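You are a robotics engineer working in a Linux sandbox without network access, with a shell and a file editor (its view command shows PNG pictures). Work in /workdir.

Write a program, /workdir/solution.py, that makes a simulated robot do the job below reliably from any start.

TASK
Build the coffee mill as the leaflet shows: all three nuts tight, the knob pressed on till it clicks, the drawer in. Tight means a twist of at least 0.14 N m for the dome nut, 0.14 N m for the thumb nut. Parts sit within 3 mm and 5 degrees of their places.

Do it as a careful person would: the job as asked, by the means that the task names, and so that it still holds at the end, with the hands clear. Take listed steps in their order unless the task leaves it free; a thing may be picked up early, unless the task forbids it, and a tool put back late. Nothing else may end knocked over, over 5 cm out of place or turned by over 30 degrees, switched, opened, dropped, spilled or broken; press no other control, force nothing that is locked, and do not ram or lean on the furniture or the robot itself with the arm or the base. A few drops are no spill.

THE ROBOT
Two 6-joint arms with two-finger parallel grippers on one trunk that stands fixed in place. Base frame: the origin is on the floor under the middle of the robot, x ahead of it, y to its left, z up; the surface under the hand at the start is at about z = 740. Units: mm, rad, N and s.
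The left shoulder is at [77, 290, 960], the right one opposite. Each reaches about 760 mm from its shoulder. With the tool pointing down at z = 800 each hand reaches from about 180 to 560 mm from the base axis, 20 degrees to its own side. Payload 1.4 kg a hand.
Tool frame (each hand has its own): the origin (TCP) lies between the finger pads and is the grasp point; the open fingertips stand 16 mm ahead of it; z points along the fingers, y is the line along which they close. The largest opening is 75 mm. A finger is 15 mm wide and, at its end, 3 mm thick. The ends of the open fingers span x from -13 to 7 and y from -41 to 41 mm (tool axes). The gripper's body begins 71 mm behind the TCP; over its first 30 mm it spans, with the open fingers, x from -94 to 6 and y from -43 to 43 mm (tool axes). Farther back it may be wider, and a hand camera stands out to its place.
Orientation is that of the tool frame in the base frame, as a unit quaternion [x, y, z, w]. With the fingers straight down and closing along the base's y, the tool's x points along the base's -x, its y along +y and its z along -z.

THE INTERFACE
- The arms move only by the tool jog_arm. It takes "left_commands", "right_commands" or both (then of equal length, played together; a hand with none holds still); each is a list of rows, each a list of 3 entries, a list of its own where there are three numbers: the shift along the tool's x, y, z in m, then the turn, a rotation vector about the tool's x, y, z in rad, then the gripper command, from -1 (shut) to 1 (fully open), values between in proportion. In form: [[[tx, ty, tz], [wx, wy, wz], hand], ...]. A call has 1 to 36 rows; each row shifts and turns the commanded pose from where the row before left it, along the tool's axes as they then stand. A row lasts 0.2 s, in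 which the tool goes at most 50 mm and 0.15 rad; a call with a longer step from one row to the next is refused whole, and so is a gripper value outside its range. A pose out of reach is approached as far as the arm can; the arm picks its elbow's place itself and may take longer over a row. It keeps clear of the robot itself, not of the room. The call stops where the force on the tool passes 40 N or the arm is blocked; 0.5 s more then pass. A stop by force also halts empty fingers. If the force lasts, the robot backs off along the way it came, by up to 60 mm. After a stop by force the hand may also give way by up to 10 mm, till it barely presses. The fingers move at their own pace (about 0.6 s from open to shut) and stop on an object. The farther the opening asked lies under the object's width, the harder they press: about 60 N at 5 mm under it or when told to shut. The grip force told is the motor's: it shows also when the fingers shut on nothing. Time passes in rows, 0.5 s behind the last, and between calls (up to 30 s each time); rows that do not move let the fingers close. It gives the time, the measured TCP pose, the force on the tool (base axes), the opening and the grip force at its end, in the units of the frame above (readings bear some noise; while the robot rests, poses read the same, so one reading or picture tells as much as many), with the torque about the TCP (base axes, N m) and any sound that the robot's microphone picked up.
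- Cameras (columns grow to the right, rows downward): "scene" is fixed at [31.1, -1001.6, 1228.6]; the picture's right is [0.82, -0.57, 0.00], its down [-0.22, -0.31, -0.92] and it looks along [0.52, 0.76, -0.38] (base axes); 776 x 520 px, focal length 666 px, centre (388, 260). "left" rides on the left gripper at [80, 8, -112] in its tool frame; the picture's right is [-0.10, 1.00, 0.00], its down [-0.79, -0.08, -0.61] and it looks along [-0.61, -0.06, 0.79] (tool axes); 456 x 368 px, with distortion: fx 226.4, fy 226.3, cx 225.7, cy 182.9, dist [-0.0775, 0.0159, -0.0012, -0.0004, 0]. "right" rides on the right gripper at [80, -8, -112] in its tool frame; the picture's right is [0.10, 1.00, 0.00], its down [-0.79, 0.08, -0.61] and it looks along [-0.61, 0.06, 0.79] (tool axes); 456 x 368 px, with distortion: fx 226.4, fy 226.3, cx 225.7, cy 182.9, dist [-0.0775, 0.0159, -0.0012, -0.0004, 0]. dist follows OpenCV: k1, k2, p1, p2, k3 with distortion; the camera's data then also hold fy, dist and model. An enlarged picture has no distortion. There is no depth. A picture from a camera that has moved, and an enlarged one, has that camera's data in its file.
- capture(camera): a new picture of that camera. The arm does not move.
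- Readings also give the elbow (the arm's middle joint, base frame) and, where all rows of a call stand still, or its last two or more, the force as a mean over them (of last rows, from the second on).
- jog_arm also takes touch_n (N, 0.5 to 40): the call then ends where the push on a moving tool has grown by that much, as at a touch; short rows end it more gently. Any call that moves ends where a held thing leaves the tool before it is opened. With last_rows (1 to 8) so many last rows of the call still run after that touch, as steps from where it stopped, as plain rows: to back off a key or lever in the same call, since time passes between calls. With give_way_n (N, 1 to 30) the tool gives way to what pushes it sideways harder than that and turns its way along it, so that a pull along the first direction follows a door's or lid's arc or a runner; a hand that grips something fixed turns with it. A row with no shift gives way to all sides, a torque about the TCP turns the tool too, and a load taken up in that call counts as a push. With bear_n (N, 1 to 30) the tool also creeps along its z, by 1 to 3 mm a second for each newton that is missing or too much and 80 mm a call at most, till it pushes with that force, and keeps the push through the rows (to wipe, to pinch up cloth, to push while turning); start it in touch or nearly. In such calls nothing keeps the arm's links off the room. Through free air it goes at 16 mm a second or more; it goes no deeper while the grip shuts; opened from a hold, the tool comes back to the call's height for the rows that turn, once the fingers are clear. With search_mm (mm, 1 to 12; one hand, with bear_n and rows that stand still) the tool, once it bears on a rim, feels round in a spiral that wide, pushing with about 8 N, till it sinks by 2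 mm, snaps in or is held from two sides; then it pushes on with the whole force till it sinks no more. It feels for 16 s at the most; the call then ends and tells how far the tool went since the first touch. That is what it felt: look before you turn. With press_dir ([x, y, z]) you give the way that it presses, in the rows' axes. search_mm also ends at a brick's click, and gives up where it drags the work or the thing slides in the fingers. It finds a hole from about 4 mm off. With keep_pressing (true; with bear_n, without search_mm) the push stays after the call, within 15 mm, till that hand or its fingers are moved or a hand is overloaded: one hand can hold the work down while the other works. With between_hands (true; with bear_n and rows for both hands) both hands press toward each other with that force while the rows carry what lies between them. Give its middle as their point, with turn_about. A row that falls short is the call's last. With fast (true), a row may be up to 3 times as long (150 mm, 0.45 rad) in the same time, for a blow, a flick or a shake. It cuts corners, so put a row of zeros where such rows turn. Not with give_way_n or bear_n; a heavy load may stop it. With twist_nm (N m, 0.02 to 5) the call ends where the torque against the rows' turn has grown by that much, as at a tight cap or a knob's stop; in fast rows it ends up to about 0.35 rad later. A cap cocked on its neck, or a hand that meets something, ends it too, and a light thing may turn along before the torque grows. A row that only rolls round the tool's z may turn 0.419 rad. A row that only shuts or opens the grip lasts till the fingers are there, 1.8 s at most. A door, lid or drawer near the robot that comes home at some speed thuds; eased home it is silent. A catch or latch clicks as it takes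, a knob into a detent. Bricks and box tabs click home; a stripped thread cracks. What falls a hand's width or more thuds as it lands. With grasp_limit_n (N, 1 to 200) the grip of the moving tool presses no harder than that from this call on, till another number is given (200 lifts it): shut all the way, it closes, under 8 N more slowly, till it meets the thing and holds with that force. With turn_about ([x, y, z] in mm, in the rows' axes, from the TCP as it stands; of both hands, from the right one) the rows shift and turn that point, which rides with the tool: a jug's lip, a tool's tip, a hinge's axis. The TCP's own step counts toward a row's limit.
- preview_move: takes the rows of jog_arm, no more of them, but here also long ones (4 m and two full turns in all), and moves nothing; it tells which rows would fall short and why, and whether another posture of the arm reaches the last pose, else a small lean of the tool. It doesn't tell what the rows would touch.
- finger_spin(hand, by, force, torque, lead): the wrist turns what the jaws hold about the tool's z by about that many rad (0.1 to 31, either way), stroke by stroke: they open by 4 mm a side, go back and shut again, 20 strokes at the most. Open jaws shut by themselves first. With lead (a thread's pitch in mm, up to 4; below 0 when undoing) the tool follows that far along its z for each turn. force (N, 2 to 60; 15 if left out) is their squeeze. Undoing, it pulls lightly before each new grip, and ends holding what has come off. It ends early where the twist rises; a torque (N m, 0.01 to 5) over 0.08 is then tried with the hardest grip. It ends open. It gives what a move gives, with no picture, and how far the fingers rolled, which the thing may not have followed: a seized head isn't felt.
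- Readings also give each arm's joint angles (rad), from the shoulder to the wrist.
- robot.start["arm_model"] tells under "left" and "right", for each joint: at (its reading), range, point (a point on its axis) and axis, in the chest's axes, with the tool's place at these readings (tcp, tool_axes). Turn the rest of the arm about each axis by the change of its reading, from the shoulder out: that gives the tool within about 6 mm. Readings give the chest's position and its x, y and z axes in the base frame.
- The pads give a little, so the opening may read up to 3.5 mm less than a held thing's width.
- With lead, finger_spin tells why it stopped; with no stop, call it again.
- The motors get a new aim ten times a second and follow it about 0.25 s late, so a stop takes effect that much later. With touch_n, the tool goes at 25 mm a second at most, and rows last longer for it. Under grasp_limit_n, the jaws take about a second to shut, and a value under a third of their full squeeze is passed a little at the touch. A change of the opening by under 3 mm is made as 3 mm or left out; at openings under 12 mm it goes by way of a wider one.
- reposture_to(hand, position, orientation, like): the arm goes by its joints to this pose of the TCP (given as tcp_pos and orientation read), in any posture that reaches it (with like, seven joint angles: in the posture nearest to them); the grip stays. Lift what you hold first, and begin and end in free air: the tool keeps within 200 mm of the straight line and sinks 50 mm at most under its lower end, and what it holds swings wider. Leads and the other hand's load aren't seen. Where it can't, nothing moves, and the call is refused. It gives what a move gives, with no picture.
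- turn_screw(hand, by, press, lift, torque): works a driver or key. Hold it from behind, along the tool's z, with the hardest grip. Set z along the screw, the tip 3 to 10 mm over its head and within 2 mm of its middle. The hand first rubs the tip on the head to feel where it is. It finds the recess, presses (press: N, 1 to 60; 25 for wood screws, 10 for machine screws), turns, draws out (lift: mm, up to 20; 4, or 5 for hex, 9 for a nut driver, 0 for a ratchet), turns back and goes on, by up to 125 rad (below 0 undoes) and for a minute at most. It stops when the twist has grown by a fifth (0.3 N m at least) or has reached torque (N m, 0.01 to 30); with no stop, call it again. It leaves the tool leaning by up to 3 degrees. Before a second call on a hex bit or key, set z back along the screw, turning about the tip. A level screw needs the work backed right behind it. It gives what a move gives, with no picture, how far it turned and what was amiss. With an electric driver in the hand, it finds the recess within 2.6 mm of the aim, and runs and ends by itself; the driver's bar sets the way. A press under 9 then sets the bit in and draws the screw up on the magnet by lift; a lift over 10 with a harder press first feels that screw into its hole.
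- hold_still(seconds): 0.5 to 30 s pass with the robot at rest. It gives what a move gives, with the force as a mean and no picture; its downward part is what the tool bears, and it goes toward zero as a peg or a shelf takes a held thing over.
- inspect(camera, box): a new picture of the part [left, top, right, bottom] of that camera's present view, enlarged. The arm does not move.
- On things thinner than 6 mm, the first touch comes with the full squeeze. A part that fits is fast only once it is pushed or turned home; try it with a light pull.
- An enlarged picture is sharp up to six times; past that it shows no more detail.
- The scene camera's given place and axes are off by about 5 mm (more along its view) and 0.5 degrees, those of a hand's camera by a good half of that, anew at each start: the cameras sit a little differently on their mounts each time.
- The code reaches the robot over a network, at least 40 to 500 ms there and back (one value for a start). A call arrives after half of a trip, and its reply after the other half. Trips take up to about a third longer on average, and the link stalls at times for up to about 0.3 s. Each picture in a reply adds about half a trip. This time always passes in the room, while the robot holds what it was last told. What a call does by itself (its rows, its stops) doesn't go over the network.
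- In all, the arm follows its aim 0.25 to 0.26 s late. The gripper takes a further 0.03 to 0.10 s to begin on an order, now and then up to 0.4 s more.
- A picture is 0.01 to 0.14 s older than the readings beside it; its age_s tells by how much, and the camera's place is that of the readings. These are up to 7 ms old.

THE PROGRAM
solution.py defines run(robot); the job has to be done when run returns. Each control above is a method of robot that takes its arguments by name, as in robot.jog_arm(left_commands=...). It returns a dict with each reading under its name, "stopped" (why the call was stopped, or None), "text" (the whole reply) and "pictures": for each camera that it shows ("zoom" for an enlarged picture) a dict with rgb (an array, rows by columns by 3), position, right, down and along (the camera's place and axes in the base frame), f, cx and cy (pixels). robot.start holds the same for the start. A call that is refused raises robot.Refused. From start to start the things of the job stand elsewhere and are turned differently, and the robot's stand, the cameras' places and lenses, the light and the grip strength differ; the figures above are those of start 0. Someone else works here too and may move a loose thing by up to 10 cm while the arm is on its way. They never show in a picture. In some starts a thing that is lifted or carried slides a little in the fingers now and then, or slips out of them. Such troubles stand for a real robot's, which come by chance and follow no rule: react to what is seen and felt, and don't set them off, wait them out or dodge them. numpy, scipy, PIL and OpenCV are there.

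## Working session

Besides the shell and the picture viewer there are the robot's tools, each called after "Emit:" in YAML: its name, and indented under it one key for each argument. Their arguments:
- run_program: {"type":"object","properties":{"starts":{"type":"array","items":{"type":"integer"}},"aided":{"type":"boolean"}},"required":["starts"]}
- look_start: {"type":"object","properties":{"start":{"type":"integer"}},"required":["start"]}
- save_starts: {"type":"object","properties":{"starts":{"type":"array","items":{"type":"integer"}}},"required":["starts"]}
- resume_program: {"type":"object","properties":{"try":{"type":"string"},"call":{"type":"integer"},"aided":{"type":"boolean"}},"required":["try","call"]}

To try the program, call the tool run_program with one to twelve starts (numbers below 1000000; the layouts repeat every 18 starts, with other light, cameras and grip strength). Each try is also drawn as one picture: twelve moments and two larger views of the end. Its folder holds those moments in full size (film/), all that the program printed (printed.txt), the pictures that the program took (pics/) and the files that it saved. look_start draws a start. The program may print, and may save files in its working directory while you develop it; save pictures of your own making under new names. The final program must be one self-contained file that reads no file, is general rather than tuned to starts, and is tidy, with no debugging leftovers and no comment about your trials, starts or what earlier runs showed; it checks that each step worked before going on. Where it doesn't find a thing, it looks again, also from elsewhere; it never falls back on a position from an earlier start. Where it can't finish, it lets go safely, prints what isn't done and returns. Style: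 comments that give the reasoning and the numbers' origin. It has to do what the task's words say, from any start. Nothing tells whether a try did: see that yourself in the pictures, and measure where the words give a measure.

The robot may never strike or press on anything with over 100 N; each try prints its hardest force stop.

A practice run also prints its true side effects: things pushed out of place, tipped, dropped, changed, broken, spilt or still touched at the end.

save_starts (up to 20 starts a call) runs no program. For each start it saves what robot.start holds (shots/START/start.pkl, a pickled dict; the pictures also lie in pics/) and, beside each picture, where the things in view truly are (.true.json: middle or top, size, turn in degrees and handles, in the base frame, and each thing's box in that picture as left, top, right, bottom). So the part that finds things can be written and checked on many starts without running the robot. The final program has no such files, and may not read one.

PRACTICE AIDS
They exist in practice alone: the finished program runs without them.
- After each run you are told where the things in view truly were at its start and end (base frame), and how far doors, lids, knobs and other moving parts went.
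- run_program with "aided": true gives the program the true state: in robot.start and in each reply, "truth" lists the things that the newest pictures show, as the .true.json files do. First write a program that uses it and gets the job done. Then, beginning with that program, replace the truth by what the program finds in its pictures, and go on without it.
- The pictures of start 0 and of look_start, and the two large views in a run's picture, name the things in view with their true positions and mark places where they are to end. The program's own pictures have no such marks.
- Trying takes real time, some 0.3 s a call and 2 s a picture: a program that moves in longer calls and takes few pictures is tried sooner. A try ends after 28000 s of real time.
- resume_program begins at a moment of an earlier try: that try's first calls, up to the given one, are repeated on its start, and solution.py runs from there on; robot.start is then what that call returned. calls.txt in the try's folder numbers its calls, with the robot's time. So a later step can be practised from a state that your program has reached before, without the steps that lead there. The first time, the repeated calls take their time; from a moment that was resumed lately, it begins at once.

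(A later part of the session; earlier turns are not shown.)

```bash
cd /workdir; cat src/10_geometry.py src/20_camera.py src/25_shapes.py
```

```text
from functools import cached_property, lru_cache
from itertools import combinations, groupby, product

import cv2
import numpy as np
from scipy.linalg import block_diag
from scipy.optimize import linear_sum_assignment
from scipy.spatial import ConvexHull
from scipy.spatial.transform import Rotation

TABLE = 740.0                       # height of the table top, from the task
EX, EY, EZ = np.eye(3)


class Trouble(Exception):
    """A step did not work out."""


# ---------------------------------------------------------------------------------------------
# Geometry. Poses are 4 x 4 matrices in mm; a small change of pose is (shift, rotation vector).
# ---------------------------------------------------------------------------------------------

def first(entry):
    return entry[0]


def rot(vector):
    return cv2.Rodrigues(np.asarray(vector, float))[0]


def rotvec(R):
    sine = np.array([R[2, 1] - R[1, 2], R[0, 2] - R[2, 0], R[1, 0] - R[0, 1]]) / 2
    size, cosine = norm(sine), (np.trace(R) - 1) / 2
    if cosine < -0.9:               # the sine says little about the axis near half a turn
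        return Rotation.from_matrix(R).as_rotvec()
    return sine * (np.arctan2(size, cosine) / size) if size > 1e-9 else sine


def norm(v):
    return np.linalg.norm(v, axis=-1)


def unit(v):
    return v / np.maximum(norm(v), 1e-9)[..., None]


def wrap(angle, period=2 * np.pi):
    return (angle + period / 2) % period - period / 2


def clockwise(start, end, back=0.5):
    """The turn from one heading to another, as a nut is tightened, or up to so far back."""
    return (start - end + back) % (2 * np.pi) - back


def pose(place=(0, 0, 0), R=np.eye(3)):
    T = np.eye(4)
    T[:3, :3], T[:3, 3] = R, place
    return T


def upright(x, y, z=TABLE, yaw=0.0):
    return pose((x, y, z), rot(EZ * yaw))


def inv(T):
    return pose(-T[:3, 3] @ T[:3, :3], T[:3, :3].T)


def apply(T, points):
    return np.asarray(points, float) @ T[:3, :3].T + T[:3, 3]


def shifted(T, shift):
    return pose(T[:3, 3] + shift, T[:3, :3])


def nudged(T, change):
    """T after a shift and a turn about its own origin, both in the outer axes."""
    return pose(T[:3, 3] + change[:3], rot(change[3:]) @ T[:3, :3])


def change_between(A, B):
    return np.r_[B[:3, 3] - A[:3, 3], rotvec(B[:3, :3] @ A[:3, :3].T)]


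def yaw_of(T):
    return np.arctan2(T[1, 0], T[0, 0])


def tilt_of(T):
    return np.arccos(np.clip(T[2, 2], -1, 1))


def heading(angle):
    return np.array([np.cos(angle), np.sin(angle), 0.0])


def hand_axes(yaw, lean=0.0):
    """Fingers down, leaning out towards the heading yaw, with the camera behind them."""
    return rot(EZ * yaw) @ rot(-EY * lean) @ np.diag([-1.0, 1.0, -1.0])


def lever(axes, pivots, point):
    """Change of a pose at the point (6 x n) for a unit turn about each of the axes."""
    return np.vstack([np.cross(axes, point - pivots).T, np.transpose(axes)])


def gently(count):
    """The parts of a way that so many steps reach, with a gentle start and end."""
    speeds = np.minimum(np.minimum(np.arange(count), np.arange(count)[::-1]) * 0.4 + 0.3, 1)
    return np.cumsum(speeds) / speeds.sum()


def slopes(function, steps):
    """Value and Jacobian of a function of a small change, by finite differences."""
    value = function(np.zeros(len(steps)))
    return value, np.stack([(function(d) - value) / d.sum() for d in np.diag(steps)], -1)


POSE_STEPS = np.array([1e-2] * 3 + [1e-4] * 3)


# ---------------------------------------------------------------------------------------------
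# Pictures, and the table's grain as the frame of reference
# ---------------------------------------------------------------------------------------------

class View:
    """A picture and the pose T of the camera that took it."""

    def __init__(self, picture):
        self.rgb = np.ascontiguousarray(picture["rgb"], np.uint8)
        self.size = np.array(self.rgb.shape[1::-1])
        axes = np.array([picture["right"], picture["down"], picture["along"]]).T
        self.given = pose(picture["position"], Rotation.from_matrix(axes).as_matrix())
        self.T = self.given
        self.f = np.array([picture["f"], picture.get("fy", picture["f"])])
        self.centre = np.array([picture["cx"], picture["cy"]]) - 0.5    # pixel centres at 0, 1, ...
        self.dist = picture.get("dist")
        self.blind = np.zeros(self.rgb.shape[:2], bool)                 # covered by the hand

    @property
    def eye(self):
        return self.T[:3, 3]

    def project(self, points, T=None):
        T = self.T if T is None else T
        local = (points - T[:3, 3]) @ T[:3, :3]
        flat = np.clip(local[..., :2] / np.maximum(local[..., 2:], 1e-3), -1.7, 1.7)
        if self.dist is not None:
            k1, k2, p1, p2, k3 = self.dist
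            x, y = flat[..., 0], flat[..., 1]
            r2 = x * x + y * y
            gain = 1 + r2 * (k1 + r2 * (k2 + r2 * k3)) + 2 * (p1 * y + p2 * x)
            flat = np.stack([x * gain + p2 * r2, y * gain + p1 * r2], -1)
        return flat * self.f + self.centre

    def rays(self, pixels, T=None):
        flat = (np.asarray(pixels, float) - self.centre) / self.f
        if self.dist is not None:
            flat = cv2.undistortPoints(flat.reshape(-1, 1, 2), np.eye(3),
                                       np.array(self.dist, float)).reshape(flat.shape)
        T = self.T if T is None else T
        return np.concatenate([flat, np.ones_like(flat[..., :1])], -1) @ T[:3, :3].T

    def on_level(self, pixels, z=TABLE, T=None):
        T = self.T if T is None else T
        rays = self.rays(pixels, T)
        return T[:3, 3] + rays * (z - T[2, 3]) / np.minimum(rays[..., 2:], -1e-3)

    def shows(self, pixels, margin=2):
        inside = np.all((pixels >= margin) & (pixels <= self.size - 1 - margin), -1)
        index = np.clip(pixels, 0, self.size - 1).astype(int)
        return inside & ~self.blind[index[..., 1], index[..., 0]]

    def cover(self, shape, T, margin=1):
        """Make the picture blind where a shape stands in it, and for so many pixels round that."""
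        covered = shape.draw(np.zeros(self.blind.shape, np.uint8), T, self)
        self.blind = self.blind | (cv2.dilate(covered, np.ones((2 * margin + 1,) * 2, np.uint8)) > 0)

    def scale_at(self, point):
        """Pixels per mm."""
        return self.f[0] / max((point - self.eye) @ self.T[:3, 2], 1.0)

    @lru_cache(maxsize=9)
    def blurred(self, sigma):
        return cv2.GaussianBlur(self.rgb.astype(np.float32), (0, 0), sigma)

    @lru_cache(maxsize=12)
    def edge_field(self, shrink):
        """At each pixel of the shrunk picture, its slope's direction as a doubled angle; the
        length is near 1 on a clear edge, and near 0 in the table's grain."""
        small = cv2.resize(self.rgb, None, fx=shrink, fy=shrink, interpolation=cv2.INTER_AREA)
        light = np.log(cv2.GaussianBlur(small.astype(np.float32), (0, 0), 0.7) + 15)
        x, y = (cv2.Sobel(light, -1, *order) / 4 for order in ((1, 0), (0, 1)))
        field = np.dstack([(x * x - y * y).mean(-1), (2 * x * y).mean(-1)])
        return field / ((x * x + y * y).mean(-1, keepdims=True) + 0.1 ** 2)


def sample(image, pixels):
    """Bilinear lookup at an array of pixels (..., 2)."""
    flat = np.asarray(pixels, np.float32).reshape(-1, 2)
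    count = len(flat)
    flat = np.resize(flat, (count // 1024 + 1, 1024, 2))      # remap wants a map under 32768 wide
    values = cv2.remap(image, flat, None, cv2.INTER_LINEAR, borderMode=cv2.BORDER_REPLICATE)
    return values.reshape(-1, *image.shape[2:])[:count].reshape(*np.shape(pixels)[:-1],
                                                                *image.shape[2:])


class TableMap:
    """The speckled table top seen from above.

    The arm's readings are off by degrees, but a hand picture laid onto this map gives its camera's
    true pose to a fraction of a millimetre, since some hundred patches of grain match."""

    CELL = 1.5                      # mm; the speckles are 5 to 10 mm across
    CORNER = np.array([120.0, -750.0])
    SHAPE = (600, 1000)             # a little more than both arms can reach
    PATCH = 14                      # half a patch, in cells

    def __init__(self):
        self.grain = np.zeros(self.SHAPE, np.float32)
        self.edges = None           # lines round the table top
        self.coarse = self.points(np.moveaxis(np.mgrid[:self.SHAPE[0]:5, :self.SHAPE[1]:5], 0, -1))

    def points(self, cells):
        return np.insert(self.CORNER + np.asarray(cells) * self.CELL, 2, TABLE, axis=-1)

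    def cells(self, points):
        index = np.rint((np.asarray(points)[..., :2] - self.CORNER) / self.CELL).astype(int)
        index = np.clip(index, 0, np.array(self.SHAPE) - 1)
        return index[..., 0], index[..., 1]

    def spread(self, coarse):
        return cv2.warpAffine(coarse.astype(np.float32), np.array([[5.0, 0, 0], [0, 5.0, 0]]),
                              self.SHAPE[::-1], borderMode=cv2.BORDER_REPLICATE)

    def lay(self, view):
        """The picture as it falls on the table's plane, and how many pixels a cell gets."""
        pixels = self.spread(view.project(self.coarse))
        seen = cv2.remap((~view.blind).astype(np.uint8), pixels, None, cv2.INTER_NEAREST)
        # Along the line of sight the picture is foreshortened, and that limits its worth.
        finest = view.f[0] * self.CELL * (view.eye[2] - TABLE) / norm(self.coarse - view.eye) ** 2
        return cv2.remap(view.blurred(0.6), pixels, None, cv2.INTER_LINEAR), seen * self.spread(finest)

    def grain_of(self, view):
        """Speckles of the grey, not too dark areas, brought to an even contrast; and their worth."""
        image, worth = self.lay(view)
        red, green, blue = cv2.split(cv2.GaussianBlur(image, (0, 0), 1.5))
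        high = np.maximum(np.maximum(red, green), blue)
        low = np.minimum(np.minimum(red, green), blue)
        grey = (worth > 0.3) & (high - low < 0.25 * high) & (high > 45)
        grey = cv2.erode(grey.astype(np.float32), np.ones((5, 5), np.uint8))

        def mean(values, sigma):
            return (cv2.GaussianBlur(values * grey, (0, 0), sigma)
                    / (cv2.GaussianBlur(grey, (0, 0), sigma) + 1e-4))

        light = np.log(cv2.cvtColor(image, cv2.COLOR_RGB2GRAY) + 5)
        detail = mean(light, 1.0) - mean(light, 4.0)
        detail /= np.sqrt(mean(detail ** 2, 8.0)) + 0.004
        return np.clip(detail, -2, 2) * grey, np.minimum(worth, 1.2) * grey

    def blend(self, views):
        """The views' common grain, with the finer views counting for more; and its weight."""
        total, weight = 0, 1e-3
        for grain, worth in map(self.grain_of, views):
            total, weight = total + grain * worth ** 2, weight + worth ** 2
        return total / weight, weight

    def survey(self, views):
        """Take the grain from views of known pose. The table is where they agree on it."""
        self.grain, weight = self.blend(views)
        agreed = np.zeros(self.SHAPE, bool)
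        for view in views:
            if view.dist is not None:       # the scene camera's tiles would only agree with themselves
                grain, worth = self.grain_of(view)
                other = (self.grain * weight - grain * worth ** 2) / (weight - worth ** 2)
                both, own, others = (cv2.GaussianBlur(a * b, (0, 0), 5) for a, b in
                                     ((grain, other), (grain, grain), (other, other)))
                agreed |= (both > 0.65 * np.sqrt((own + 0.05) * (others + 0.05))) & (np.abs(grain * other) > 1e-6) & (weight - worth ** 2 > 0.01)
        agreed = cv2.morphologyEx(agreed.astype(np.uint8), cv2.MORPH_OPEN, np.ones((9, 9), np.uint8))
        _, labels, stats, _ = cv2.connectedComponentsWithStats(agreed)
        cells = np.argwhere(labels == 1 + np.argmax(stats[1:, cv2.CC_STAT_AREA]))
        self.edges = ConvexHull(self.points(cells)[:, :2]).equations

    def inside(self, points):
        """How far points lie inside the table's edge. The outline found is up to 20 mm too wide."""
        return -(points[..., :2] @ self.edges[:, :2].T + self.edges[:, 2]).max(-1) - 15

    def match(self, grain, other, search):
        """Places in one grain, and the same places in the other, up to search mm away."""
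        half, search = self.PATCH, int(search / self.CELL) + 1
        span = half + search
        filled = cv2.blur(((grain != 0) & (other != 0)).astype(np.float32), (2 * half, 2 * half))
        spots, shifts = [], []
        for i, j in np.argwhere(filled[span:-span:half, span:-span:half] > 0.8) * half + span:
            scores = cv2.matchTemplate(other[i - span:i + span, j - span:j + span],
                                       grain[i - half:i + half, j - half:j + half],
                                       cv2.TM_CCOEFF_NORMED)
            _, best, _, (b, a) = cv2.minMaxLoc(scores)
            if best > 0.55 and 0 < a < 2 * search and 0 < b < 2 * search:
                low, high = scores[[a - 1, a], [b, b - 1]], scores[[a + 1, a], [b, b + 1]]
                fine = (low - high) / (2 * (low + high - 2 * best) - 1e-9)  # a parabola's peak
                # Along a straight edge, such as a floor board's, the match is undecided.
                if scores[max(a - 4, 0):a + 5:8, max(b - 4, 0):b + 5:4].max() < best - 0.15:
                    spots.append([i - 0.5, j - 0.5])
                    shifts.append(np.array([a, b]) + fine - search)
        spots = np.reshape(spots, (-1, 2))
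        return self.points(spots), self.points(spots + np.reshape(shifts, (-1, 2)))

    def locate(self, view, doubt):
        """Move the camera, now off by up to doubt mm on the table, to its true pose.

        Gives the pose's covariance, or None (and leaves the pose) if too little table matches."""
        guess = view.T
        prior = np.diag(1 / np.square([doubt / 2] * 3 + [doubt / 400] * 3))
        search = doubt
        for _ in range(4):
            seeming, points = self.match(self.grain_of(view)[0], self.grain, search)
            if len(points) < 12:
                break
            pixels, before = view.project(seeming), view.project(points)
            for tolerance in (search / 2, search / 4, 1.0, 0.5, 0.3, 0.3):
                miss, J = slopes(lambda d: view.project(points, nudged(view.T, d)) - pixels,
                                 POSE_STEPS)
                H, pull = normal_equations(miss, J, tolerance)
                view.T = nudged(view.T, -np.linalg.solve(
                    H + prior, pull + prior @ change_between(guess, view.T)))
            if np.sum(norm(miss) < 0.7) >= 15 and np.median(norm(pixels - before)) < 3:
                return np.linalg.inv(H + prior)
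            search = max(search / 3, 5)
        view.T = guess
        return None


def normal_equations(miss, J, tolerance):
    """For matches that miss by so many pixels; those beyond the tolerance count less and less."""
    # Overlapping patches share their noise: count each as good to 0.3 px only.
    weight = 1 / (1 + (norm(miss) / tolerance) ** 2) ** 2 / 0.3 ** 2
    return np.einsum("n,nai,naj->ij", weight, J, J), np.einsum("n,nai,na->i", weight, J, miss)


# ---------------------------------------------------------------------------------------------
# Shapes, and fitting them to pictures
# ---------------------------------------------------------------------------------------------

def circle(radius, z, at=(0, 0)):
    angles = np.linspace(0, 2 * np.pi, 41 if radius > 5 else 21)
    return np.c_[at[0] + radius * np.cos(angles), at[1] + radius * np.sin(angles), 0 * angles + z]


def turned(*profile, at=(0, 0)):
    """Corners of a round body from the (radius, height) pairs of its profile."""
    return np.vstack([circle(radius, z, at)[1:] for radius, z in profile])


def rod(radius, low, high, at=(0, 0)):
    return turned((radius, low), (radius, high), at=at)


def block(xs, ys, zs):
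    """Corners of a box; a single number stands for the span from minus to plus that much."""
    spans = [span if np.ndim(span) else (-span, span) for span in (xs, ys, zs)]
    return np.stack(np.meshgrid(*spans), -1).reshape(-1, 3).astype(float)


def rectangle(xs, ys, zs):
    """The closed outline of a box that is flat along one axis, given there as [position]."""
    return block(xs, ys, zs)[[0, 1, 3, 2, 0]]


def thinned(points, cell=3.0):
    return points[np.unique(np.floor(points / cell), axis=0, return_index=True)[1]]


class Shape:
    """A union of convex solids, each given by its paint and corners, with lines on the surface."""

    def __init__(self, *solids, lines=()):
        self.paints = [paint for paint, _ in solids]
        self.solids = [corners for _, corners in solids]
        self.corners = np.vstack(self.solids)
        self.middle = (self.corners.min(0) + self.corners.max(0)) / 2
        self.radius = norm(self.corners - self.middle).max()
        planes, ends, sides = [], [], []
        for corners in self.solids:
            hull = ConvexHull(corners)
            planes.append(np.unique(hull.equations.round(4), axis=0))
            face, opposite = np.nonzero(hull.neighbors > np.arange(len(hull.neighbors))[:, None])
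            ends.append(corners[hull.simplices[face[:, None], (opposite[:, None] + [1, 2]) % 3]])
            sides.append(hull.equations[np.c_[face, hull.neighbors[face, opposite]], :3])
        for line in lines:
            ends.append(np.stack([line[:-1], line[1:]], 1))
            sides.append(0 * ends[-1])
        self.planes = np.vstack(planes).astype(np.float32)
        self.firsts = np.cumsum([0] + [len(p) for p in planes[:-1]])
        ends, sides = np.vstack(ends), np.vstack(sides)
        flatness = np.sum(sides[:, 0] * sides[:, 1], -1)
        real = flatness < 0.9999
        self.ends, self.sides, self.sharp = ends[real], sides[real], flatness[real] < 0.75
        self.knots = thinned(self.corners)

    @cached_property
    def wire(self):
        """Points along all edges."""
        return thinned(np.vstack([np.linspace(a, b, int(norm(b - a) / 2) + 2) for a, b in self.ends]))

    def heights(self, T, points):
        """Of the points over each face's plane."""
        local = apply(inv(T), points).astype(np.float32)
        return local @ self.planes[:, :3].T + self.planes[:, 3]

    def distance(self, T, points):
        """From each point to the surface; negative inside, and a little low near corners."""
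        return np.maximum.reduceat(self.heights(T, points), self.firsts, -1).min(-1)

    def gap(self, T, other, where):
        """The room between this shape and another; only roughly where it is over 25 mm."""
        apart = self.distance(T, apply(where, other.middle)) - other.radius
        if apart > 25:
            return apart
        return min(self.distance(T, apply(where, other.wire)).min(),
                   other.distance(where, apply(T, self.knots)).min())

    def hides(self, T, points, eye, skin=0.25):
        """Whether the line from each point to the eye runs deeper than skin through a solid."""
        near, far = self.heights(T, points) + skin, self.heights(T, eye) + skin
        crossing = near / np.where(near == far, 1e-6, near - far)
        enters = np.maximum.reduceat(np.where(near > far, crossing, 0), self.firsts, -1)
        leaves = np.minimum.reduceat(np.where(near <= far, crossing, 1), self.firsts, -1)
        return np.any(np.minimum(leaves, 1) > np.maximum(enters, 0), -1)

    def outline(self, T, view, blockers=(), count=400):
        """Evenly spread points on the visible edges, and the edges' directions, in own axes."""
        facing = np.einsum("nsi,ni->ns", self.sides, apply(inv(T), view.eye) - self.ends[:, 0]) >= 0
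        ends = self.ends[(facing[:, 0] != facing[:, 1]) | (self.sharp & facing[:, 0])]
        pixels = view.project(apply(T, ends))
        lengths = np.minimum(norm(pixels[:, 1] - pixels[:, 0]), 1000) + 1e-6
        run = np.cumsum(lengths)
        at = np.linspace(0, run[-1], int(min(run[-1] / 2, count)) + 2)[1:-1]
        edge = np.searchsorted(run, at)
        along = ends[edge, 1] - ends[edge, 0]
        points = ends[edge, 1] - along * ((run[edge] - at) / lengths[edge])[:, None]
        world = apply(T, points)
        seen = view.shows(view.project(world), 3)
        for shape, where, skin in [(self, T, 0.25)] + [(*blocker, -0.7) for blocker in blockers]:
            seen[seen] = ~shape.hides(where, world[seen], view.eye, skin)
        return points[seen], unit(along[seen])

    def draw(self, image, T, view, values=None):
        """Fill the solids into an image of the view, the far ones first."""
        solids = [apply(T, corners) for corners in self.solids]
        for k in np.argsort([-norm(corners.mean(0) - view.eye) for corners in solids]):
            hull = cv2.convexHull(np.rint(view.project(solids[k]) * 8).astype(np.int32))
            cv2.fillConvexPoly(image, hull, 1 if values is None else int(values[k]), shift=3)
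        return image


def edges_near(view, pixels, normals, reach):
    """The offset along each normal of the likeliest edge within reach px, and its strength."""
    step = max(reach / 8, 0.7)
    offsets = np.arange(-9, 10) * step
    light = np.log(sample(view.blurred(0.7 * 2 ** round(np.log2(step / 0.7))),
                          pixels[:, None] + offsets[:, None] * normals[:, None]) + 15)
    slope = norm(light[:, 2:] - light[:, :-2]) / np.sqrt(3)
    low, mid, high = slope[:, :-2], slope[:, 1:-1], slope[:, 2:]
    offsets = offsets[2:-2] + step * (low - high) / np.minimum(2 * (low + high - 2 * mid), -1e-6)
    strength = np.where((mid >= low) & (mid > high), mid ** 2 / (mid ** 2 + 0.08 ** 2), 0)
    best = np.argmax(np.sqrt(mid) * strength * np.exp(-1.5 * (offsets / reach) ** 2), 1)
    rows = np.arange(len(best))
    return np.clip(offsets[rows, best], -9 * step, 9 * step), strength[rows, best]


def fit(shape, T, views, freedom, reach, blockers=()):
    """Move a shape from T until its edges lie on those in the pictures, up to reach mm away.

    The columns of freedom are the changes of pose that are likely (one standard deviation).
    Gives the pose, and the share of the visible outline that the pictures bear out."""
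    start, x = T, np.zeros(freedom.shape[1])
    middle = apply(T, shape.middle)
    scales = [view.scale_at(middle) for view in views]
    rounds = int(np.log(max(reach * max(scales, default=0) / 2.5, 1)) / np.log(1.5)) + 3
    for k in range(rounds):
        if k % 3 == 0:
            outlines = [shape.outline(T, view, blockers) for view in views]
        H, pull, borne = np.eye(len(x)), -x, []
        for view, scale, (points, along) in zip(views, scales, outlines):
            if len(points) < 8:
                continue
            world = apply(T, points)
            pixels = view.project(world)
            normals = unit(view.project(world + 0.1 * along @ T[:3, :3].T) - pixels) @ QUARTER_TURN
            span = max(reach * scale / 1.5 ** k, 2.5)
            offsets, strength = edges_near(view, pixels, normals, span)
            push = np.stack([np.sum((view.project(world + 0.1 * e) - pixels) * normals, -1) / 0.1
                             for e in np.eye(3)], -1)
            J = np.c_[push, np.cross(world - T[:3, 3], push)] @ freedom
            weight, step = strength, np.zeros(len(x))
            for _ in range(4):      # neighbouring points err alike, so each counts for little
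                gain = J.T * weight / (span / 2) ** 2
                step = np.linalg.solve(np.eye(len(x)) + gain @ J, gain @ offsets - x)
                weight = strength / (1 + ((offsets - J @ step) / (span / 4)) ** 2)
            H, pull = H + gain @ J, pull + gain @ offsets
            borne.append(strength * (np.abs(offsets) < max(1.0, 0.4 * scale)))
        if not borne:
            return start, 0.0
        x = x + np.linalg.solve(H, pull)
        T = nudged(start, freedom @ x)
    return T, np.concatenate(borne).mean()


def agreement(shape, T, views, blockers=(), turnings=(0,), shifts=np.zeros((1, 3)), grain=1.2):
    """How well the pictures' edges run along a shape's outline: 1 if all do, 0 if by chance.

    It is given for each small turn about the vertical (rows) and each shift (columns)."""
    middle, total, count = apply(T, shape.middle), np.zeros((len(turnings), len(shifts))), 30
    for view in views:
        points, along = shape.outline(T, view, blockers, 150)
        if len(points) < 8:
            continue
        shrink = min(1 / (grain * view.scale_at(middle)), 1)
        field = view.edge_field(2 ** (round(2 * np.log2(shrink)) / 2))
        moves = view.project(middle + shifts) - view.project(middle)
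        for row, angle in zip(total, turnings):
            S = pose(middle, rot(EZ * angle)) @ shifted(T, -middle)
            pixels = view.project(apply(S, points))
            x, y = unit(view.project(apply(S, points + 0.1 * along)) - pixels).T
            pixels = pixels + moves[:, None]
            values = sample(field, (pixels + 0.5) * field.shape[1::-1] / view.size - 0.5)
            row += np.einsum("sp,spk,pk->s", view.shows(pixels), values, np.c_[y * y - x * x, -2 * x * y])
        count += len(points)
    return total / count


QUARTER_TURN = np.array([[0.0, 1.0], [-1.0, 0.0]])
```

```bash
cd /workdir; cat src/26_parts.py src/30_arm.py
```

```text
# ---------------------------------------------------------------------------------------------
# The mill's parts and the gripper. All sizes were measured in enlarged pictures, in mm. A part's
# origin is at its foot and on its axis, and its z points up as in the finished mill.
# ---------------------------------------------------------------------------------------------

TOP = 88.0                          # of the box; its drawer opens towards -y
FLOOR = 12.5                        # of the drawer's opening
DEPTH = 116.0                       # of the drawer, behind its panel
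STUDS = [(54.2, 54.2), (-54.2, -54.2)]
EARS = [(76.7, 0), (-76.7, 0)]          # the holes in the hopper's arms
PIN = (85, 0)                       # on the crank, for the knob
FORWARD = rot(EX * np.pi / 2).T     # lays a turned body along -y

SHAPES = {
    "box": Shape(("brown", block(74, 74, (3.2, FLOOR))), ("brown", block(69.8, 69.8, (FLOOR, 78.5))),
                 ("brown", block(73, 73, (78.5, TOP))),
                 *[("steel", rod(3, TOP, 104, at)) for at in STUDS],
                 lines=[circle(20, TOP), rectangle(51.2, [-69.8], (FLOOR + 0.1, 51)),
                        rectangle(40.5, [-69.8], (55.4, 72.8))]),
    "spindle": Shape(("dark", rod(3, 0, 7.2)), ("dark", turned((14.7, 7.2), (7, 31.3))),
                     ("steel", rod(4.9, 31.3, 120.6)), ("steel", rod(4.3, 120.6, 128.5)),
                     ("steel", turned((2.9, 128.5), (2.9, 133.7), (2.1, 134.5)))),
    "ring burr": Shape(("dark", rod(19.2, 0, 20.8)), ("dark", rod(27, 20.8, 23.8)),
                       ("dark", turned((19.6, 23.8), (19.6, 31.5), (18.6, 33))),
                       lines=[circle(16, 33), circle(16.3, 0)]),
    "hopper": Shape(("red", rod(26, 4, 14)), ("red", turned((26, 14), (42.6, 36), (42.6, 44.6))),
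                    ("red", rod(10.1, 32.5, 63)), ("red", block(70, 10, (2, 7))),
                    *[("red", rod(11.8, 0, 8, at)) for at in EARS],
                    lines=[circle(39.6, 44.6), circle(5.5, 63),
                           *[circle(3.7, 8, at) for at in EARS]]),
    "thumb nut": Shape(("brass", rod(10.9, 0.8, 11)), lines=[circle(10.5, 12), circle(3.4, 12)]),
    "lid": Shape(("brass", rod(44.1, 0, 1.7)), ("brass", rod(15.5, 5.7, 16)),
                 lines=[circle(10.6, 16)]),
    "sleeve": Shape(("black", rod(8.9, 0, 12)), lines=[circle(5.8, 11.8)]),
    "setting ring": Shape(("steel", rod(17.2, 0.7, 7.3)), lines=[circle(16.6, 8), circle(5.65, 7.3)]),
    "crank": Shape(("black", block(10.9, 10.9, (0, 7.8))), ("black", block((10.9, 77), 6, (1, 7.2))),
                   ("black", rod(10.6, 0, 8.2, PIN)), ("steel", rod(2.9, 8.2, 24, PIN)),
                   lines=[rectangle(3.9, 3.9, [7.8])]),
    "dome nut": Shape(("steel", rod(10.9, 0.8, 9.6)), ("steel", turned((9, 11), (6.6, 16), (1, 18)))),
    "knob": Shape(("wood", rod(9.1, 0, 18)),
                  ("wood", turned((9.1, 18), (15, 23), (15, 33.5), (13, 36.5), (6.5, 39)))),
    "drawer": Shape(("wood", block(49.4, (0, DEPTH), (0, 35.2))), ("brown", block(55.2, (-8, 0), (1.2, 41))),
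                    ("steel", rod(8.8, 18, 28, (0, 21.5)) @ FORWARD),
                    ("steel", rod(5, 8, 18, (0, 21.5)) @ FORWARD),
                    lines=[rectangle(45.8, (3.6, DEPTH - 3.6), [35.2])]),
    "stand": Shape(("wood", rod(28, 0, 12)), lines=[circle(4, 12)]),
    # Details of the box and of the spindle that are measured by themselves.
    "front": Shape(("brass", block(40.5, (-71, -70.8), (55.4, 72.8))),
                   lines=[rectangle(51.2, [-70.8], (FLOOR + 1, 51))]),
    "studs": Shape(*[("steel", rod(3, TOP + 1, 104, at)) for at in STUDS]),
    "stud": Shape(("steel", rod(2.9, 96.5, 104))),
    "square": Shape(("steel", np.vstack([block(3.6, 3.6, (120.6, 126)), block(3, 3, [128.5])])),
                    ("steel", turned((2.9, 128.5), (2.9, 133.7), (2.1, 134.5)))),
}

# The robot's platform, its post and the columns of its arms, in the base frame.
TRUNK = Shape(("black", block((-200, 170), 430, (790, 865))), ("black", rod(70, 865, 1600, (-47, 0))),
              *[("black", rod(60, 865, 1010, (60, y))) for y in (300, -300)])
TIP = 16.0                          # the fingertips stand so far ahead of the TCP


@lru_cache(maxsize=None)
def gripper(opening, whole=False):
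    """The hand in its tool frame, whole with the camera. The fingers are triangles that widen away from the camera."""
    inner = opening / 2
    levels = [block((back, 6), (inner, inner + thick), [z]) for back, thick, z in
              [(-6, 3, TIP), (-31, 8, -12), (-58, 15, -33), (-96, 21, -47), (-96, 24, -71)]]
    fingers = [np.vstack(levels[k:k + 2]) * [1, side, 1] for k in range(4) for side in (1, -1)]
    body = [block((-96, 7), 46, (-95, -60)), block((-78, -10), 34, (-210, -95))]
    camera = [block((68, 102), 24, (-140, -98)), block((-10, 68), 20, (-140, -120))]
    return Shape(*[("black", corners) for corners in fingers + body + whole * camera])


def fingertips(opening):
    """The fingers' ends exactly as the hand camera sees them; only their outer edges count."""
    end = np.vstack([block(5.75, (0.05, 2.9), [15.5]), block((-27.5, 5.75), [0.05], [-12.5]),
                     [[5.75, 7.9, -12.5], [-27.5, 5.9, -12.5]]]) + [0, opening / 2, 0]
    shape = Shape(("black", end), ("black", end * [1, -1, 1]))
    real = np.any(shape.ends[..., 2] > 0, 1)
    shape.ends, shape.sides, shape.sharp = shape.ends[real], shape.sides[real], ~real[real]
    return shape


# ---------------------------------------------------------------------------------------------
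# The arms
# ---------------------------------------------------------------------------------------------

class Chain:
    """An arm's kinematics as the robot tells them: a turning base, three joints that bend in one
    plane, a wrist that swings sideways, and the roll."""

    JOINTS = [0, 1, 3, 4, 5, 6]     # the third of the seven listed joints is locked

    def __init__(self, start, side):
        model = start["arm_model"][side]
        chest = np.array(start["chest position"])
        self.zero = np.array(model["at"])[self.JOINTS]
        self.low, self.high = np.array(model["range"])[self.JOINTS].T
        self.pivots = np.array(model["point"])[self.JOINTS] + chest
        self.axes = unit(np.array(model["axis"])[self.JOINTS])
        self.tool = pose(model["tcp"] + chest,
                         Rotation.from_matrix(np.transpose(model["tool_axes"])).as_matrix())
        self.twists = np.zeros((6, 4, 4))
        self.twists[:, :3, :3] = np.cross(np.eye(3), self.axes[:, None])
        self.twists[:, :3, 3] = np.cross(self.pivots, self.axes)
        self.base = self.pivots[0]
        self.sense = np.sign(self.axes[0, 2])       # which way the base joint counts
        along = np.linalg.lstsq(np.c_[self.axes[5], -self.axes[4]],
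                                self.pivots[4] - self.pivots[5], rcond=None)[0][0]
        self.wrist = apply(inv(self.tool), self.pivots[5] + along * self.axes[5])  # last two meet
        self.shoulder = np.array([norm((self.pivots[1] - self.base)[:2]), self.pivots[1, 2]])
        self.lengths = norm(np.diff([*self.pivots[1:4], apply(self.tool, self.wrist)], axis=0))
        self.origin = np.zeros(6)
        self.origin = self.zero - self.solve(self.tool)

    def links(self, q):
        """How the base and each link have moved (7 poses), for one set of angles or an array."""
        angles = (q - self.zero)[..., None, None]
        steps = (np.eye(4) + np.sin(angles) * self.twists
                 + (1 - np.cos(angles)) * (self.twists @ self.twists))
        links = [np.broadcast_to(np.eye(4), steps[..., 0, :, :].shape)]
        for j in range(6):
            links.append(links[-1] @ steps[..., j, :, :])
        return np.stack(links, -3)

    def frames(self, q):
        """The tool's pose, and each joint's axis and pivot."""
        links = self.links(q)
        R, t = links[..., :6, :3, :3], links[..., :6, :3, 3]
        return (links[..., 6, :, :] @ self.tool, np.einsum("...ij,...j->...i", R, self.axes),
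                np.einsum("...ij,...j->...i", R, self.pivots) + t)

    def forward(self, q):
        return self.links(q)[..., 6, :, :] @ self.tool

    def jacobian(self, q):
        T, axes, pivots = self.frames(q)
        return lever(axes, pivots, T[:3, 3])

    def solve(self, T):
        """Joint angles, elbow up, for a pose or an array of poses; NaN where out of reach."""
        wrist = T[..., :3, :3] @ self.wrist + T[..., :3, 3]
        flat = wrist[..., :2] - self.base[:2]
        yaw = np.arctan2(flat[..., 1], flat[..., 0])
        out = np.stack([np.cos(yaw), np.sin(yaw), 0 * yaw], -1)
        left = np.cross(EZ, out)
        x, z = T[..., :3, 0], T[..., :3, 2]
        lean = np.arctan2(np.sum(z * out, -1), -z[..., 2])
        swing = np.arcsin(np.clip(np.sum(z * left, -1), -1, 1))
        back = -out * np.cos(lean)[..., None] - EZ * np.sin(lean)[..., None]
        roll = np.arctan2(np.sum(np.cross(back, x) * z, -1), np.sum(back * x, -1))
        upper, fore, last = self.lengths
        r = norm(flat) - self.shoulder[0] - last * np.sin(lean)
        h = wrist[..., 2] - self.shoulder[1] + last * np.cos(lean)
        span = np.hypot(r, h)
        with np.errstate(invalid="ignore"):
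            bend = np.arccos((span ** 2 - upper ** 2 - fore ** 2) / (2 * upper * fore))
        stoop = np.arctan2(r, h) - np.arctan2(fore * np.sin(bend), upper + fore * np.cos(bend))
        return self.origin + np.stack([self.sense * yaw, stoop, bend, np.pi - lean - stoop - bend,
                                       -self.sense * swing, self.sense * roll], -1)

    def margin(self, q):
        """How far the joints are from their stops. With the elbow within 0.38 rad of straight, the
        hand wanders by centimetres from its readings, so that counts as a stop."""
        room = np.minimum(q - self.low, self.high - q)
        room[..., 2] = np.minimum(room[..., 2], q[..., 2] - self.origin[2] - 0.38)
        room[..., 1] = np.minimum(room[..., 1], q[..., 1] + 0.65)      # or the hand meets the shoulder
        return np.nan_to_num(room.min(-1), nan=-1.0)


class Drift:
    """Learns how the hand's true pose differs from its readings: a Gaussian process over joint
    offsets, sag, backlash and a crooked base, with a smooth rest. The sizes of these terms were
    measured with the hand cameras."""

    OFFSETS = np.array([0.003, 0.01, 0.003, 0.04, 0.03, 0.04])      # rad
    SAG = np.array([0, 0.0016, 0, 0.025, 0.026, 0])                 # rad per N m of a 1 kg hand
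    BACKLASH = np.array([0.0023, 0.0008, 0, 0.0002, 0.0003, 0.0012])
    REST = np.diag(np.square([0.35] * 3 + [0.001] * 3))
    NOISE = np.diag(np.square([0.2] * 3 + [0.0007] * 3))

    def __init__(self, chain):
        self.chain = chain
        self.samples = []
        self.weights = None

    def features(self, q, slack):
        """The usual error of the tool's pose, and its change for one sigma of each unknown."""
        T, axes, pivots = self.chain.frames(q)
        tcp = T[:3, 3]
        J = lever(axes, pivots, tcp)
        torques = np.sum(axes * np.cross(apply(T, (-40, 0, -120)) - pivots, -9.81e-3 * EZ), -1)
        usual = torques * self.SAG - slack * self.BACKLASH
        return J @ usual, np.hstack([
            J * self.OFFSETS, J * torques * self.SAG / 3, J * slack * (self.BACKLASH / 4 + 0.0003),
            np.eye(6)[:, :3] * [10, 2.5, 2.5], lever(np.eye(3), pivots[0], tcp) * [0.004, 0.017, 0.008],
            lever(T[:3, :3].T, tcp, tcp) * 0.004, np.vstack([T[:3, :3], np.zeros((3, 3))]) * 0.4])

    def nearness(self, a, b):
        return np.exp(-np.sum((a[:, None] - b[None]) ** 2, -1) / (2 * 0.35 ** 2))

    def covariance(self, qs, features):
        stacked = np.vstack(features)
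        return (stacked @ stacked.T + np.kron(self.nearness(qs, qs), self.REST)
                + np.kron(np.eye(len(qs)), self.NOISE))

    def learn(self, q, slack, error, covariance):
        usual, features = self.features(q, slack)
        self.samples.append((q, features, error - usual, covariance))
        if len(self.samples) > 50:          # keep the wide-ranging first ones and the latest
            del self.samples[12]
        qs, features, errors, covariances = zip(*self.samples)
        self.qs = np.array(qs)
        gains = np.linalg.solve(self.covariance(self.qs, features) + block_diag(*covariances),
                                np.concatenate(errors))
        self.weights = np.vstack(features).T @ gains
        self.rests = gains.reshape(-1, 6) @ self.REST

    def error(self, q, slack):
        usual, features = self.features(q, slack)
        if self.weights is None:
            return usual
        return usual + features @ self.weights + self.nearness(q[None], self.qs)[0] @ self.rests


class Arm:
    """One arm, moved to true poses in spite of its soft joints.

    Each joint sticks until its command is a friction band ahead of it. So commands are led by that
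    band in the direction each joint has to go. The robot takes only relative rows, so the command
    it holds is tracked here, and corrected, like the band, by how far the joints really went.
    The joints' figures were measured by moving them to and fro, with and without a load."""

    BAND = np.array([0.006, 0.021, 0.017, 0.014, 0.015, 0.017])     # rad, typical lag of each joint
    SCATTER = np.array([0.003, 0.006, 0.006, 0.004, 0.003, 0.004])  # rad, from stick and slip
    STIFFNESS = np.array([80, 80, 70, 10, 10, 10]) * 1000.0         # N mm per rad
    PULSE = np.array([1.0, 1.0, 1.0, 1.7, 1.7, 1.7])    # extra height of a pulse for each rad to go
    OPEN = 75.0
    load_point = np.zeros(3)        # where the load acts, in the tool's frame

    def __init__(self, robot, side):
        self.robot, self.side = robot, side
        self.chain = Chain(robot.start, side)
        self.drift = Drift(self.chain)
        self.slack = np.zeros(6)        # the side each joint's backlash is on, -1 to 1
        self.opening = self.OPEN        # as commanded, in mm
        self.read(robot.start)
        self.command = self.q.copy()
        self.lift = np.zeros(6)         # what is added to the command to bear the load
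        self.band = self.BAND.copy()
        self.breakaway = 1.2 * np.c_[self.BAND, self.BAND]          # backwards, forwards
        self.doubt = np.array([np.diag([b / 2, b / 6]) ** 2 for b in self.BAND])    # command, band
        self.mount = inv(self.told) @ View(robot.start["pictures"][side]).given     # of the camera
        self.bias = np.zeros(6)         # what the last picture adds to the drift, here and now
        self.held = None                # the thing in the fingers
        self.hold = None                # its pose in the tool's frame
        self.grasp = None               # how it was taken
        self.gripped = 0.0              # the opening when the fingers had closed on it
        self.load = 0.0                 # N that the arm bears, or below 0 presses down with

    def read(self, reply):
        def value(name):
            return reply[f"{self.side}_{name}"]

        self.reply = reply
        self.q = np.array(value("joint angles"))[Chain.JOINTS]
        told = pose(value("tcp_pos"), Rotation.from_quat(value("orientation")).as_matrix())
        # Angles and pose are both rounded, so each counts by the size of its steps.
        scale = 1 / np.array([0.15] * 3 + [0.002] * 3)
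        self.q += np.linalg.lstsq(
            np.vstack([self.chain.jacobian(self.q) * scale[:, None], np.eye(6) / 0.002]),
            np.r_[change_between(self.chain.forward(self.q), told) * scale, np.zeros(6)], None)[0]
        self.told = self.chain.forward(self.q)
        self.width = value("grip_width")
        self.force, self.torque = np.array(value("wrist_force")), np.array(value("wrist_torque"))

    @property
    def T(self):
        """The tool's true pose."""
        return self.true_pose(self.q)

    def true_pose(self, q):
        return nudged(self.chain.forward(q), self.drift.error(q, self.slack) + self.bias)

    def angles(self, T, margin=0.02):
        """The joint readings at which the tool truly stands at T."""
        q = self.chain.solve(T)
        if np.isnan(q).any():
            q = self.chain.solve(shifted(T, 15 * unit(self.chain.pivots[1] - T[:3, 3])))
        for _ in range(3):
            if np.isnan(q).any():
                break
            q = q + np.linalg.solve(self.chain.jacobian(q), change_between(self.true_pose(q), T))
        if self.chain.margin(q) < margin:
            raise Trouble(f"a pose is out of the {self.side} arm's reach")
        return q

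    def reaches(self, T):
        """Whether the tool truly gets to T, with something to spare for a correction."""
        try:
            self.angles(T, 0.06)
        except Trouble:
            return False
        return True

    def body(self, q):
        """The links and the hand, roughly."""
        T, _, pivots = self.chain.frames(q)
        links = [np.vstack(pivots[k:k + 2, None] + block(52, 52, 52)) for k in (1, 2, 3)]
        hand = [apply(T, corners) for corners in gripper(self.OPEN, True).solids]
        return Shape(*[("black", corners) for corners in links + hand])

    def bones(self, q):
        """Points along the middle of the upper arm, the forearm, the wrist and the hand (4 x 8)."""
        T, _, pivots = self.chain.frames(q)
        joints = np.array([*pivots[1:4], apply(T, self.chain.wrist), T[:3, 3]])
        return np.linspace(joints[:-1], joints[1:], 8, axis=1)

    def levers(self, q, point):
        """How a point of the tool, given in its frame, moves with each joint (3 x 6)."""
        T, axes, pivots = self.chain.frames(q)
        return lever(axes, pivots, apply(T, point))[:3]

    def lift_at(self, q):
        return self.load * self.levers(q, self.load_point)[2] / self.STIFFNESS

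    def lost_track(self):
        """After a stop the command is only known to be nearby."""
        self.command, self.lift = self.q.copy(), np.zeros(6)
        self.doubt[:, 0, 0] = (1.5 * self.BAND) ** 2
        self.doubt[:, 0, 1] = self.doubt[:, 1, 0] = 0

    def rows(self, commands, pace):
        """Rows through the joint commands, split where a step would be over the limits."""
        q = self.command + self.lift
        rows, at = [], self.chain.forward(q)
        grip = float(np.clip(2 * self.opening / self.OPEN - 1, -1, 1))
        for goal in commands:
            whole = inv(at) @ self.chain.forward(goal)
            count = int(max(norm(whole[:3, 3]) / 45, norm(rotvec(whole[:3, :3])) / 0.135) / pace) + 1
            for part in np.linspace(q, goal, count + 1)[1:]:
                to = self.chain.forward(part)
                step = inv(at) @ to
                rows.append([(step[:3, 3] / 1000).tolist(), rotvec(step[:3, :3]).tolist(), grip])
                at = to
            q = goal
        return rows

    def play(self, commands, free=True, surely=False, **options):
        """Command the joints through a list of angles; gives why the robot stopped, or None.

        With free, the arm should touch nothing, so its lag tells of the command and the band.
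        With surely, it is so far from all things that even an unlikely lag is believed."""
        lifts = np.array([self.lift_at(q) for q in commands])
        commands = np.clip(commands + lifts, self.chain.low + 0.002, self.chain.high - 0.002) - lifts
        rows, start = self.rows(commands + lifts, 3 if options.get("fast") else 1), self.q
        for first in range(0, len(rows), 36):
            self.read(self.robot.jog_arm(**{f"{self.side}_commands": rows[first:first + 36]},
                                         **options))
            if self.reply["stopped"]:
                break
        expected, way = start, np.zeros(6)
        for command in commands:
            step = np.clip(expected, command - self.band, command + self.band) - expected
            expected, way = expected + step, np.where(step != 0, np.sign(step), way)
        moved = self.q - start
        far = np.abs(commands - start).max(0) > 2.5 * self.band + 0.01
        self.slack = np.where(far, way, np.clip(self.slack + moved / 0.0015, -1, 1))
        self.lift = lifts[-1]
        if self.reply["stopped"] or "out of reach" in self.reply["text"]:
            self.lost_track()
            return self.reply["stopped"] or "out of reach"
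        self.doubt[:, 0, 0] += (0.002 * np.abs(commands[-1] - self.command).max()) ** 2 + 0.0004 ** 2
        self.command = commands[-1].copy()
        if free:
            self.learn_lag(commands, expected, way, moved, surely)
        return None

    def learn_lag(self, commands, expected, way, moved, surely):
        """A Kalman filter for each joint on its command and its band."""
        for j in range(6):
            sign = way[j] or (np.sign(moved[j]) if abs(moved[j]) > 0.003 else 0)
            if not sign:
                continue
            if not way[j]:          # it slipped although its command seemed inside the band
                expected[j] = sign * ((sign * commands[:, j]).max() - self.band[j])
            h, P, surprise = np.array([1.0, -sign]), self.doubt[j], self.q[j] - expected[j]
            if surprise ** 2 > 4 ** 2 * (h @ P @ h + self.SCATTER[j] ** 2):
                if not surely:
                    continue
                P = P + np.diag([surprise ** 2, 0])
            gain = P @ h / (h @ P @ h + self.SCATTER[j] ** 2)
            correction = gain * surprise
            self.command[j] += correction[0]
            self.band[j] = np.clip(self.band[j] + correction[1], *self.BAND[j] * np.array([0.5, 1.6]))
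            self.doubt[j] = P - np.outer(gain, h @ P) + np.diag([0, (self.BAND[j] / 80) ** 2])

    def bear(self, load):
        """Take up a weight, or below 0 press down, by degrees: at once it would count as blocked."""
        for self.load in np.linspace(self.load, load, int(abs(load - self.load) / 3) + 2)[1:]:
            stopped = self.play([self.command], False)
        return stopped

    def push(self, force):
        """Press down with a force and let up again, all in one call; gives whether it clicked."""
        extra = -force * self.levers(self.q, self.load_point)[2] / self.STIFFNESS
        self.play([self.command + part * extra for part in
                   (0.2, 0.4, 0.6, 0.75, 0.9, 1, 1, 1, 1, 0.75, 0.5, 0.25, 0)], False)
        return any(sound in self.reply["text"] for sound in ("click", "snap"))

    def led(self, path):
        """The commands that drag the joints along a path."""
        path = np.array(path)
        ahead = path[np.minimum(np.arange(len(path)) + 1, len(path) - 1)]
        behind = np.vstack([self.q, self.q, path])[:len(path)]
        return path + self.band * np.clip((ahead - behind) / 0.002, -1, 1)

    def follow(self, path, **options):
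        """Go along a path of joint angles, one a row, then ease the joints so they don't creep."""
        commands = self.led(path)
        rest = path[-1] + 0.2 * (commands[-1] - path[-1])
        return self.play([*commands, commands[-1], commands[-1], rest], **options)

    def line_to(self, T, speed):
        """Joint angles along a straight line to T, at a speed in mm/s."""
        start = self.T
        change = change_between(start, T)
        count = int(max(norm(change[:3]), 200 * norm(change[3:])) / (0.2 * speed)) + 1
        return [self.angles(nudged(start, change * (i + 1) / count), 0.0) for i in range(count)]

    def arc_to(self, start, centre, angle, step, lead=0.0):
        """Joint angles for turning from the pose start about a vertical axis, as on a thread."""
        parts = gently(int(abs(angle) / step) + 3)
        return [self.angles(pose(centre + EZ * lead * angle * part / (2 * np.pi), rot(EZ * angle * part))
                            @ shifted(start, -centre), 0.0) for part in parts]

    def sweep_to(self, stations, pace=1.0):
        """Joint angles through the stations, gently started and ended."""
        stations = np.array([self.q, *stations])
        fine = np.vstack([self.q] + [np.linspace(a, b, 9)[1:]
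                                     for a, b in zip(stations, stations[1:])])
        poses = self.chain.forward(fine)
        changes = np.array([change_between(a, b) for a, b in zip(poses, poses[1:])])
        # In rows, at a little under the 50 mm and 0.15 rad that a row may take.
        cost = np.r_[0, np.cumsum(np.maximum(norm(changes[:, :3]) / 42,
                                             norm(changes[:, 3:]) / 0.125) + 1e-6)] / pace
        at = gently(int(cost[-1]) + 3) * cost[-1]
        return np.transpose([np.interp(at, cost, column) for column in fine.T])

    def nudge(self, steps):
        """Move joints by a few mrad. Pulled steadily, a joint breaks loose with a jump of about
        10 mrad; a short pulse past its breakaway lag moves it less."""
        way = np.sign(steps) * (np.abs(steps) > 0.0008)
        index, start = (np.arange(6), (way > 0).astype(int)), self.q
        peak = start + way * (self.breakaway[index] + self.PULSE * np.abs(steps))
        self.play([np.where(way, peak, self.command), np.where(way, start + steps, self.command)], False)
        short = way * (steps - (self.q - start))
        stuck = short > 0.7 * np.abs(steps)
        self.breakaway[index] += np.where(stuck, 0.003, np.clip(0.6 * self.PULSE * short, -0.005, 0.003))
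        self.breakaway = np.clip(self.breakaway, 0.3 * self.BAND[:, None], 2.5 * self.BAND[:, None])

    def steps_to(self, point, target):
        """The steps of shoulder and wrist that take a point of the tool to a target nearby."""
        steps, joints = np.zeros(6), [1, 3, 4]
        steps[joints] = np.linalg.solve(self.levers(self.q, point)[:, joints],
                                        target - apply(self.T, point))
        return steps

    def inch(self, T, point, turn):
        """One nudge towards T: with all joints if the tool is askew by about turn, else with three."""
        askew = norm(change_between(self.T, T)[3:]) > 0.85 * turn
        self.nudge(self.angles(T) - self.q if askew else self.steps_to(point, apply(T, point)))

    def settle(self, T, within=1.2, point=(0, 0, 0), turn=0.018, tries=8):
        """Bring the tool to T, until the given point of it is within so many mm."""
        for _ in range(tries):
            miss = norm(apply(T, point) - apply(self.T, point))
            if miss < within and norm(change_between(self.T, T)[3:]) < turn:
                return True
            if miss > 6:
                self.follow([self.angles(T)], free=False)
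                if norm(apply(T, point) - apply(self.T, point)) > 12:       # something is in the way
                    break
            else:
                self.inch(T, point, turn)
        return False

    def creep(self, T, point, turn=0.025, way=-EZ):
        """Bring the tool to T in small steps that keep the given point of it in line with the way."""
        least, stuck = np.inf, 0
        for _ in range(40):
            miss = apply(T, point) - apply(self.T, point)
            left = miss @ way
            if left < 0.5:
                return True
            if left < least - 0.3:
                least, stuck, breakaway = left, 0, self.breakaway.copy()
            if stuck == 5:
                break
            step = np.interp(norm(miss - left * way), [0.4, 1.2], [2.0, 0.7]) + 0.4 * stuck
            self.inch(shifted(T, -max(left - step, 0) * way), point, turn)
            stuck += 1
        self.breakaway = breakaway          # it wasn't friction that held the joints
        return False
```

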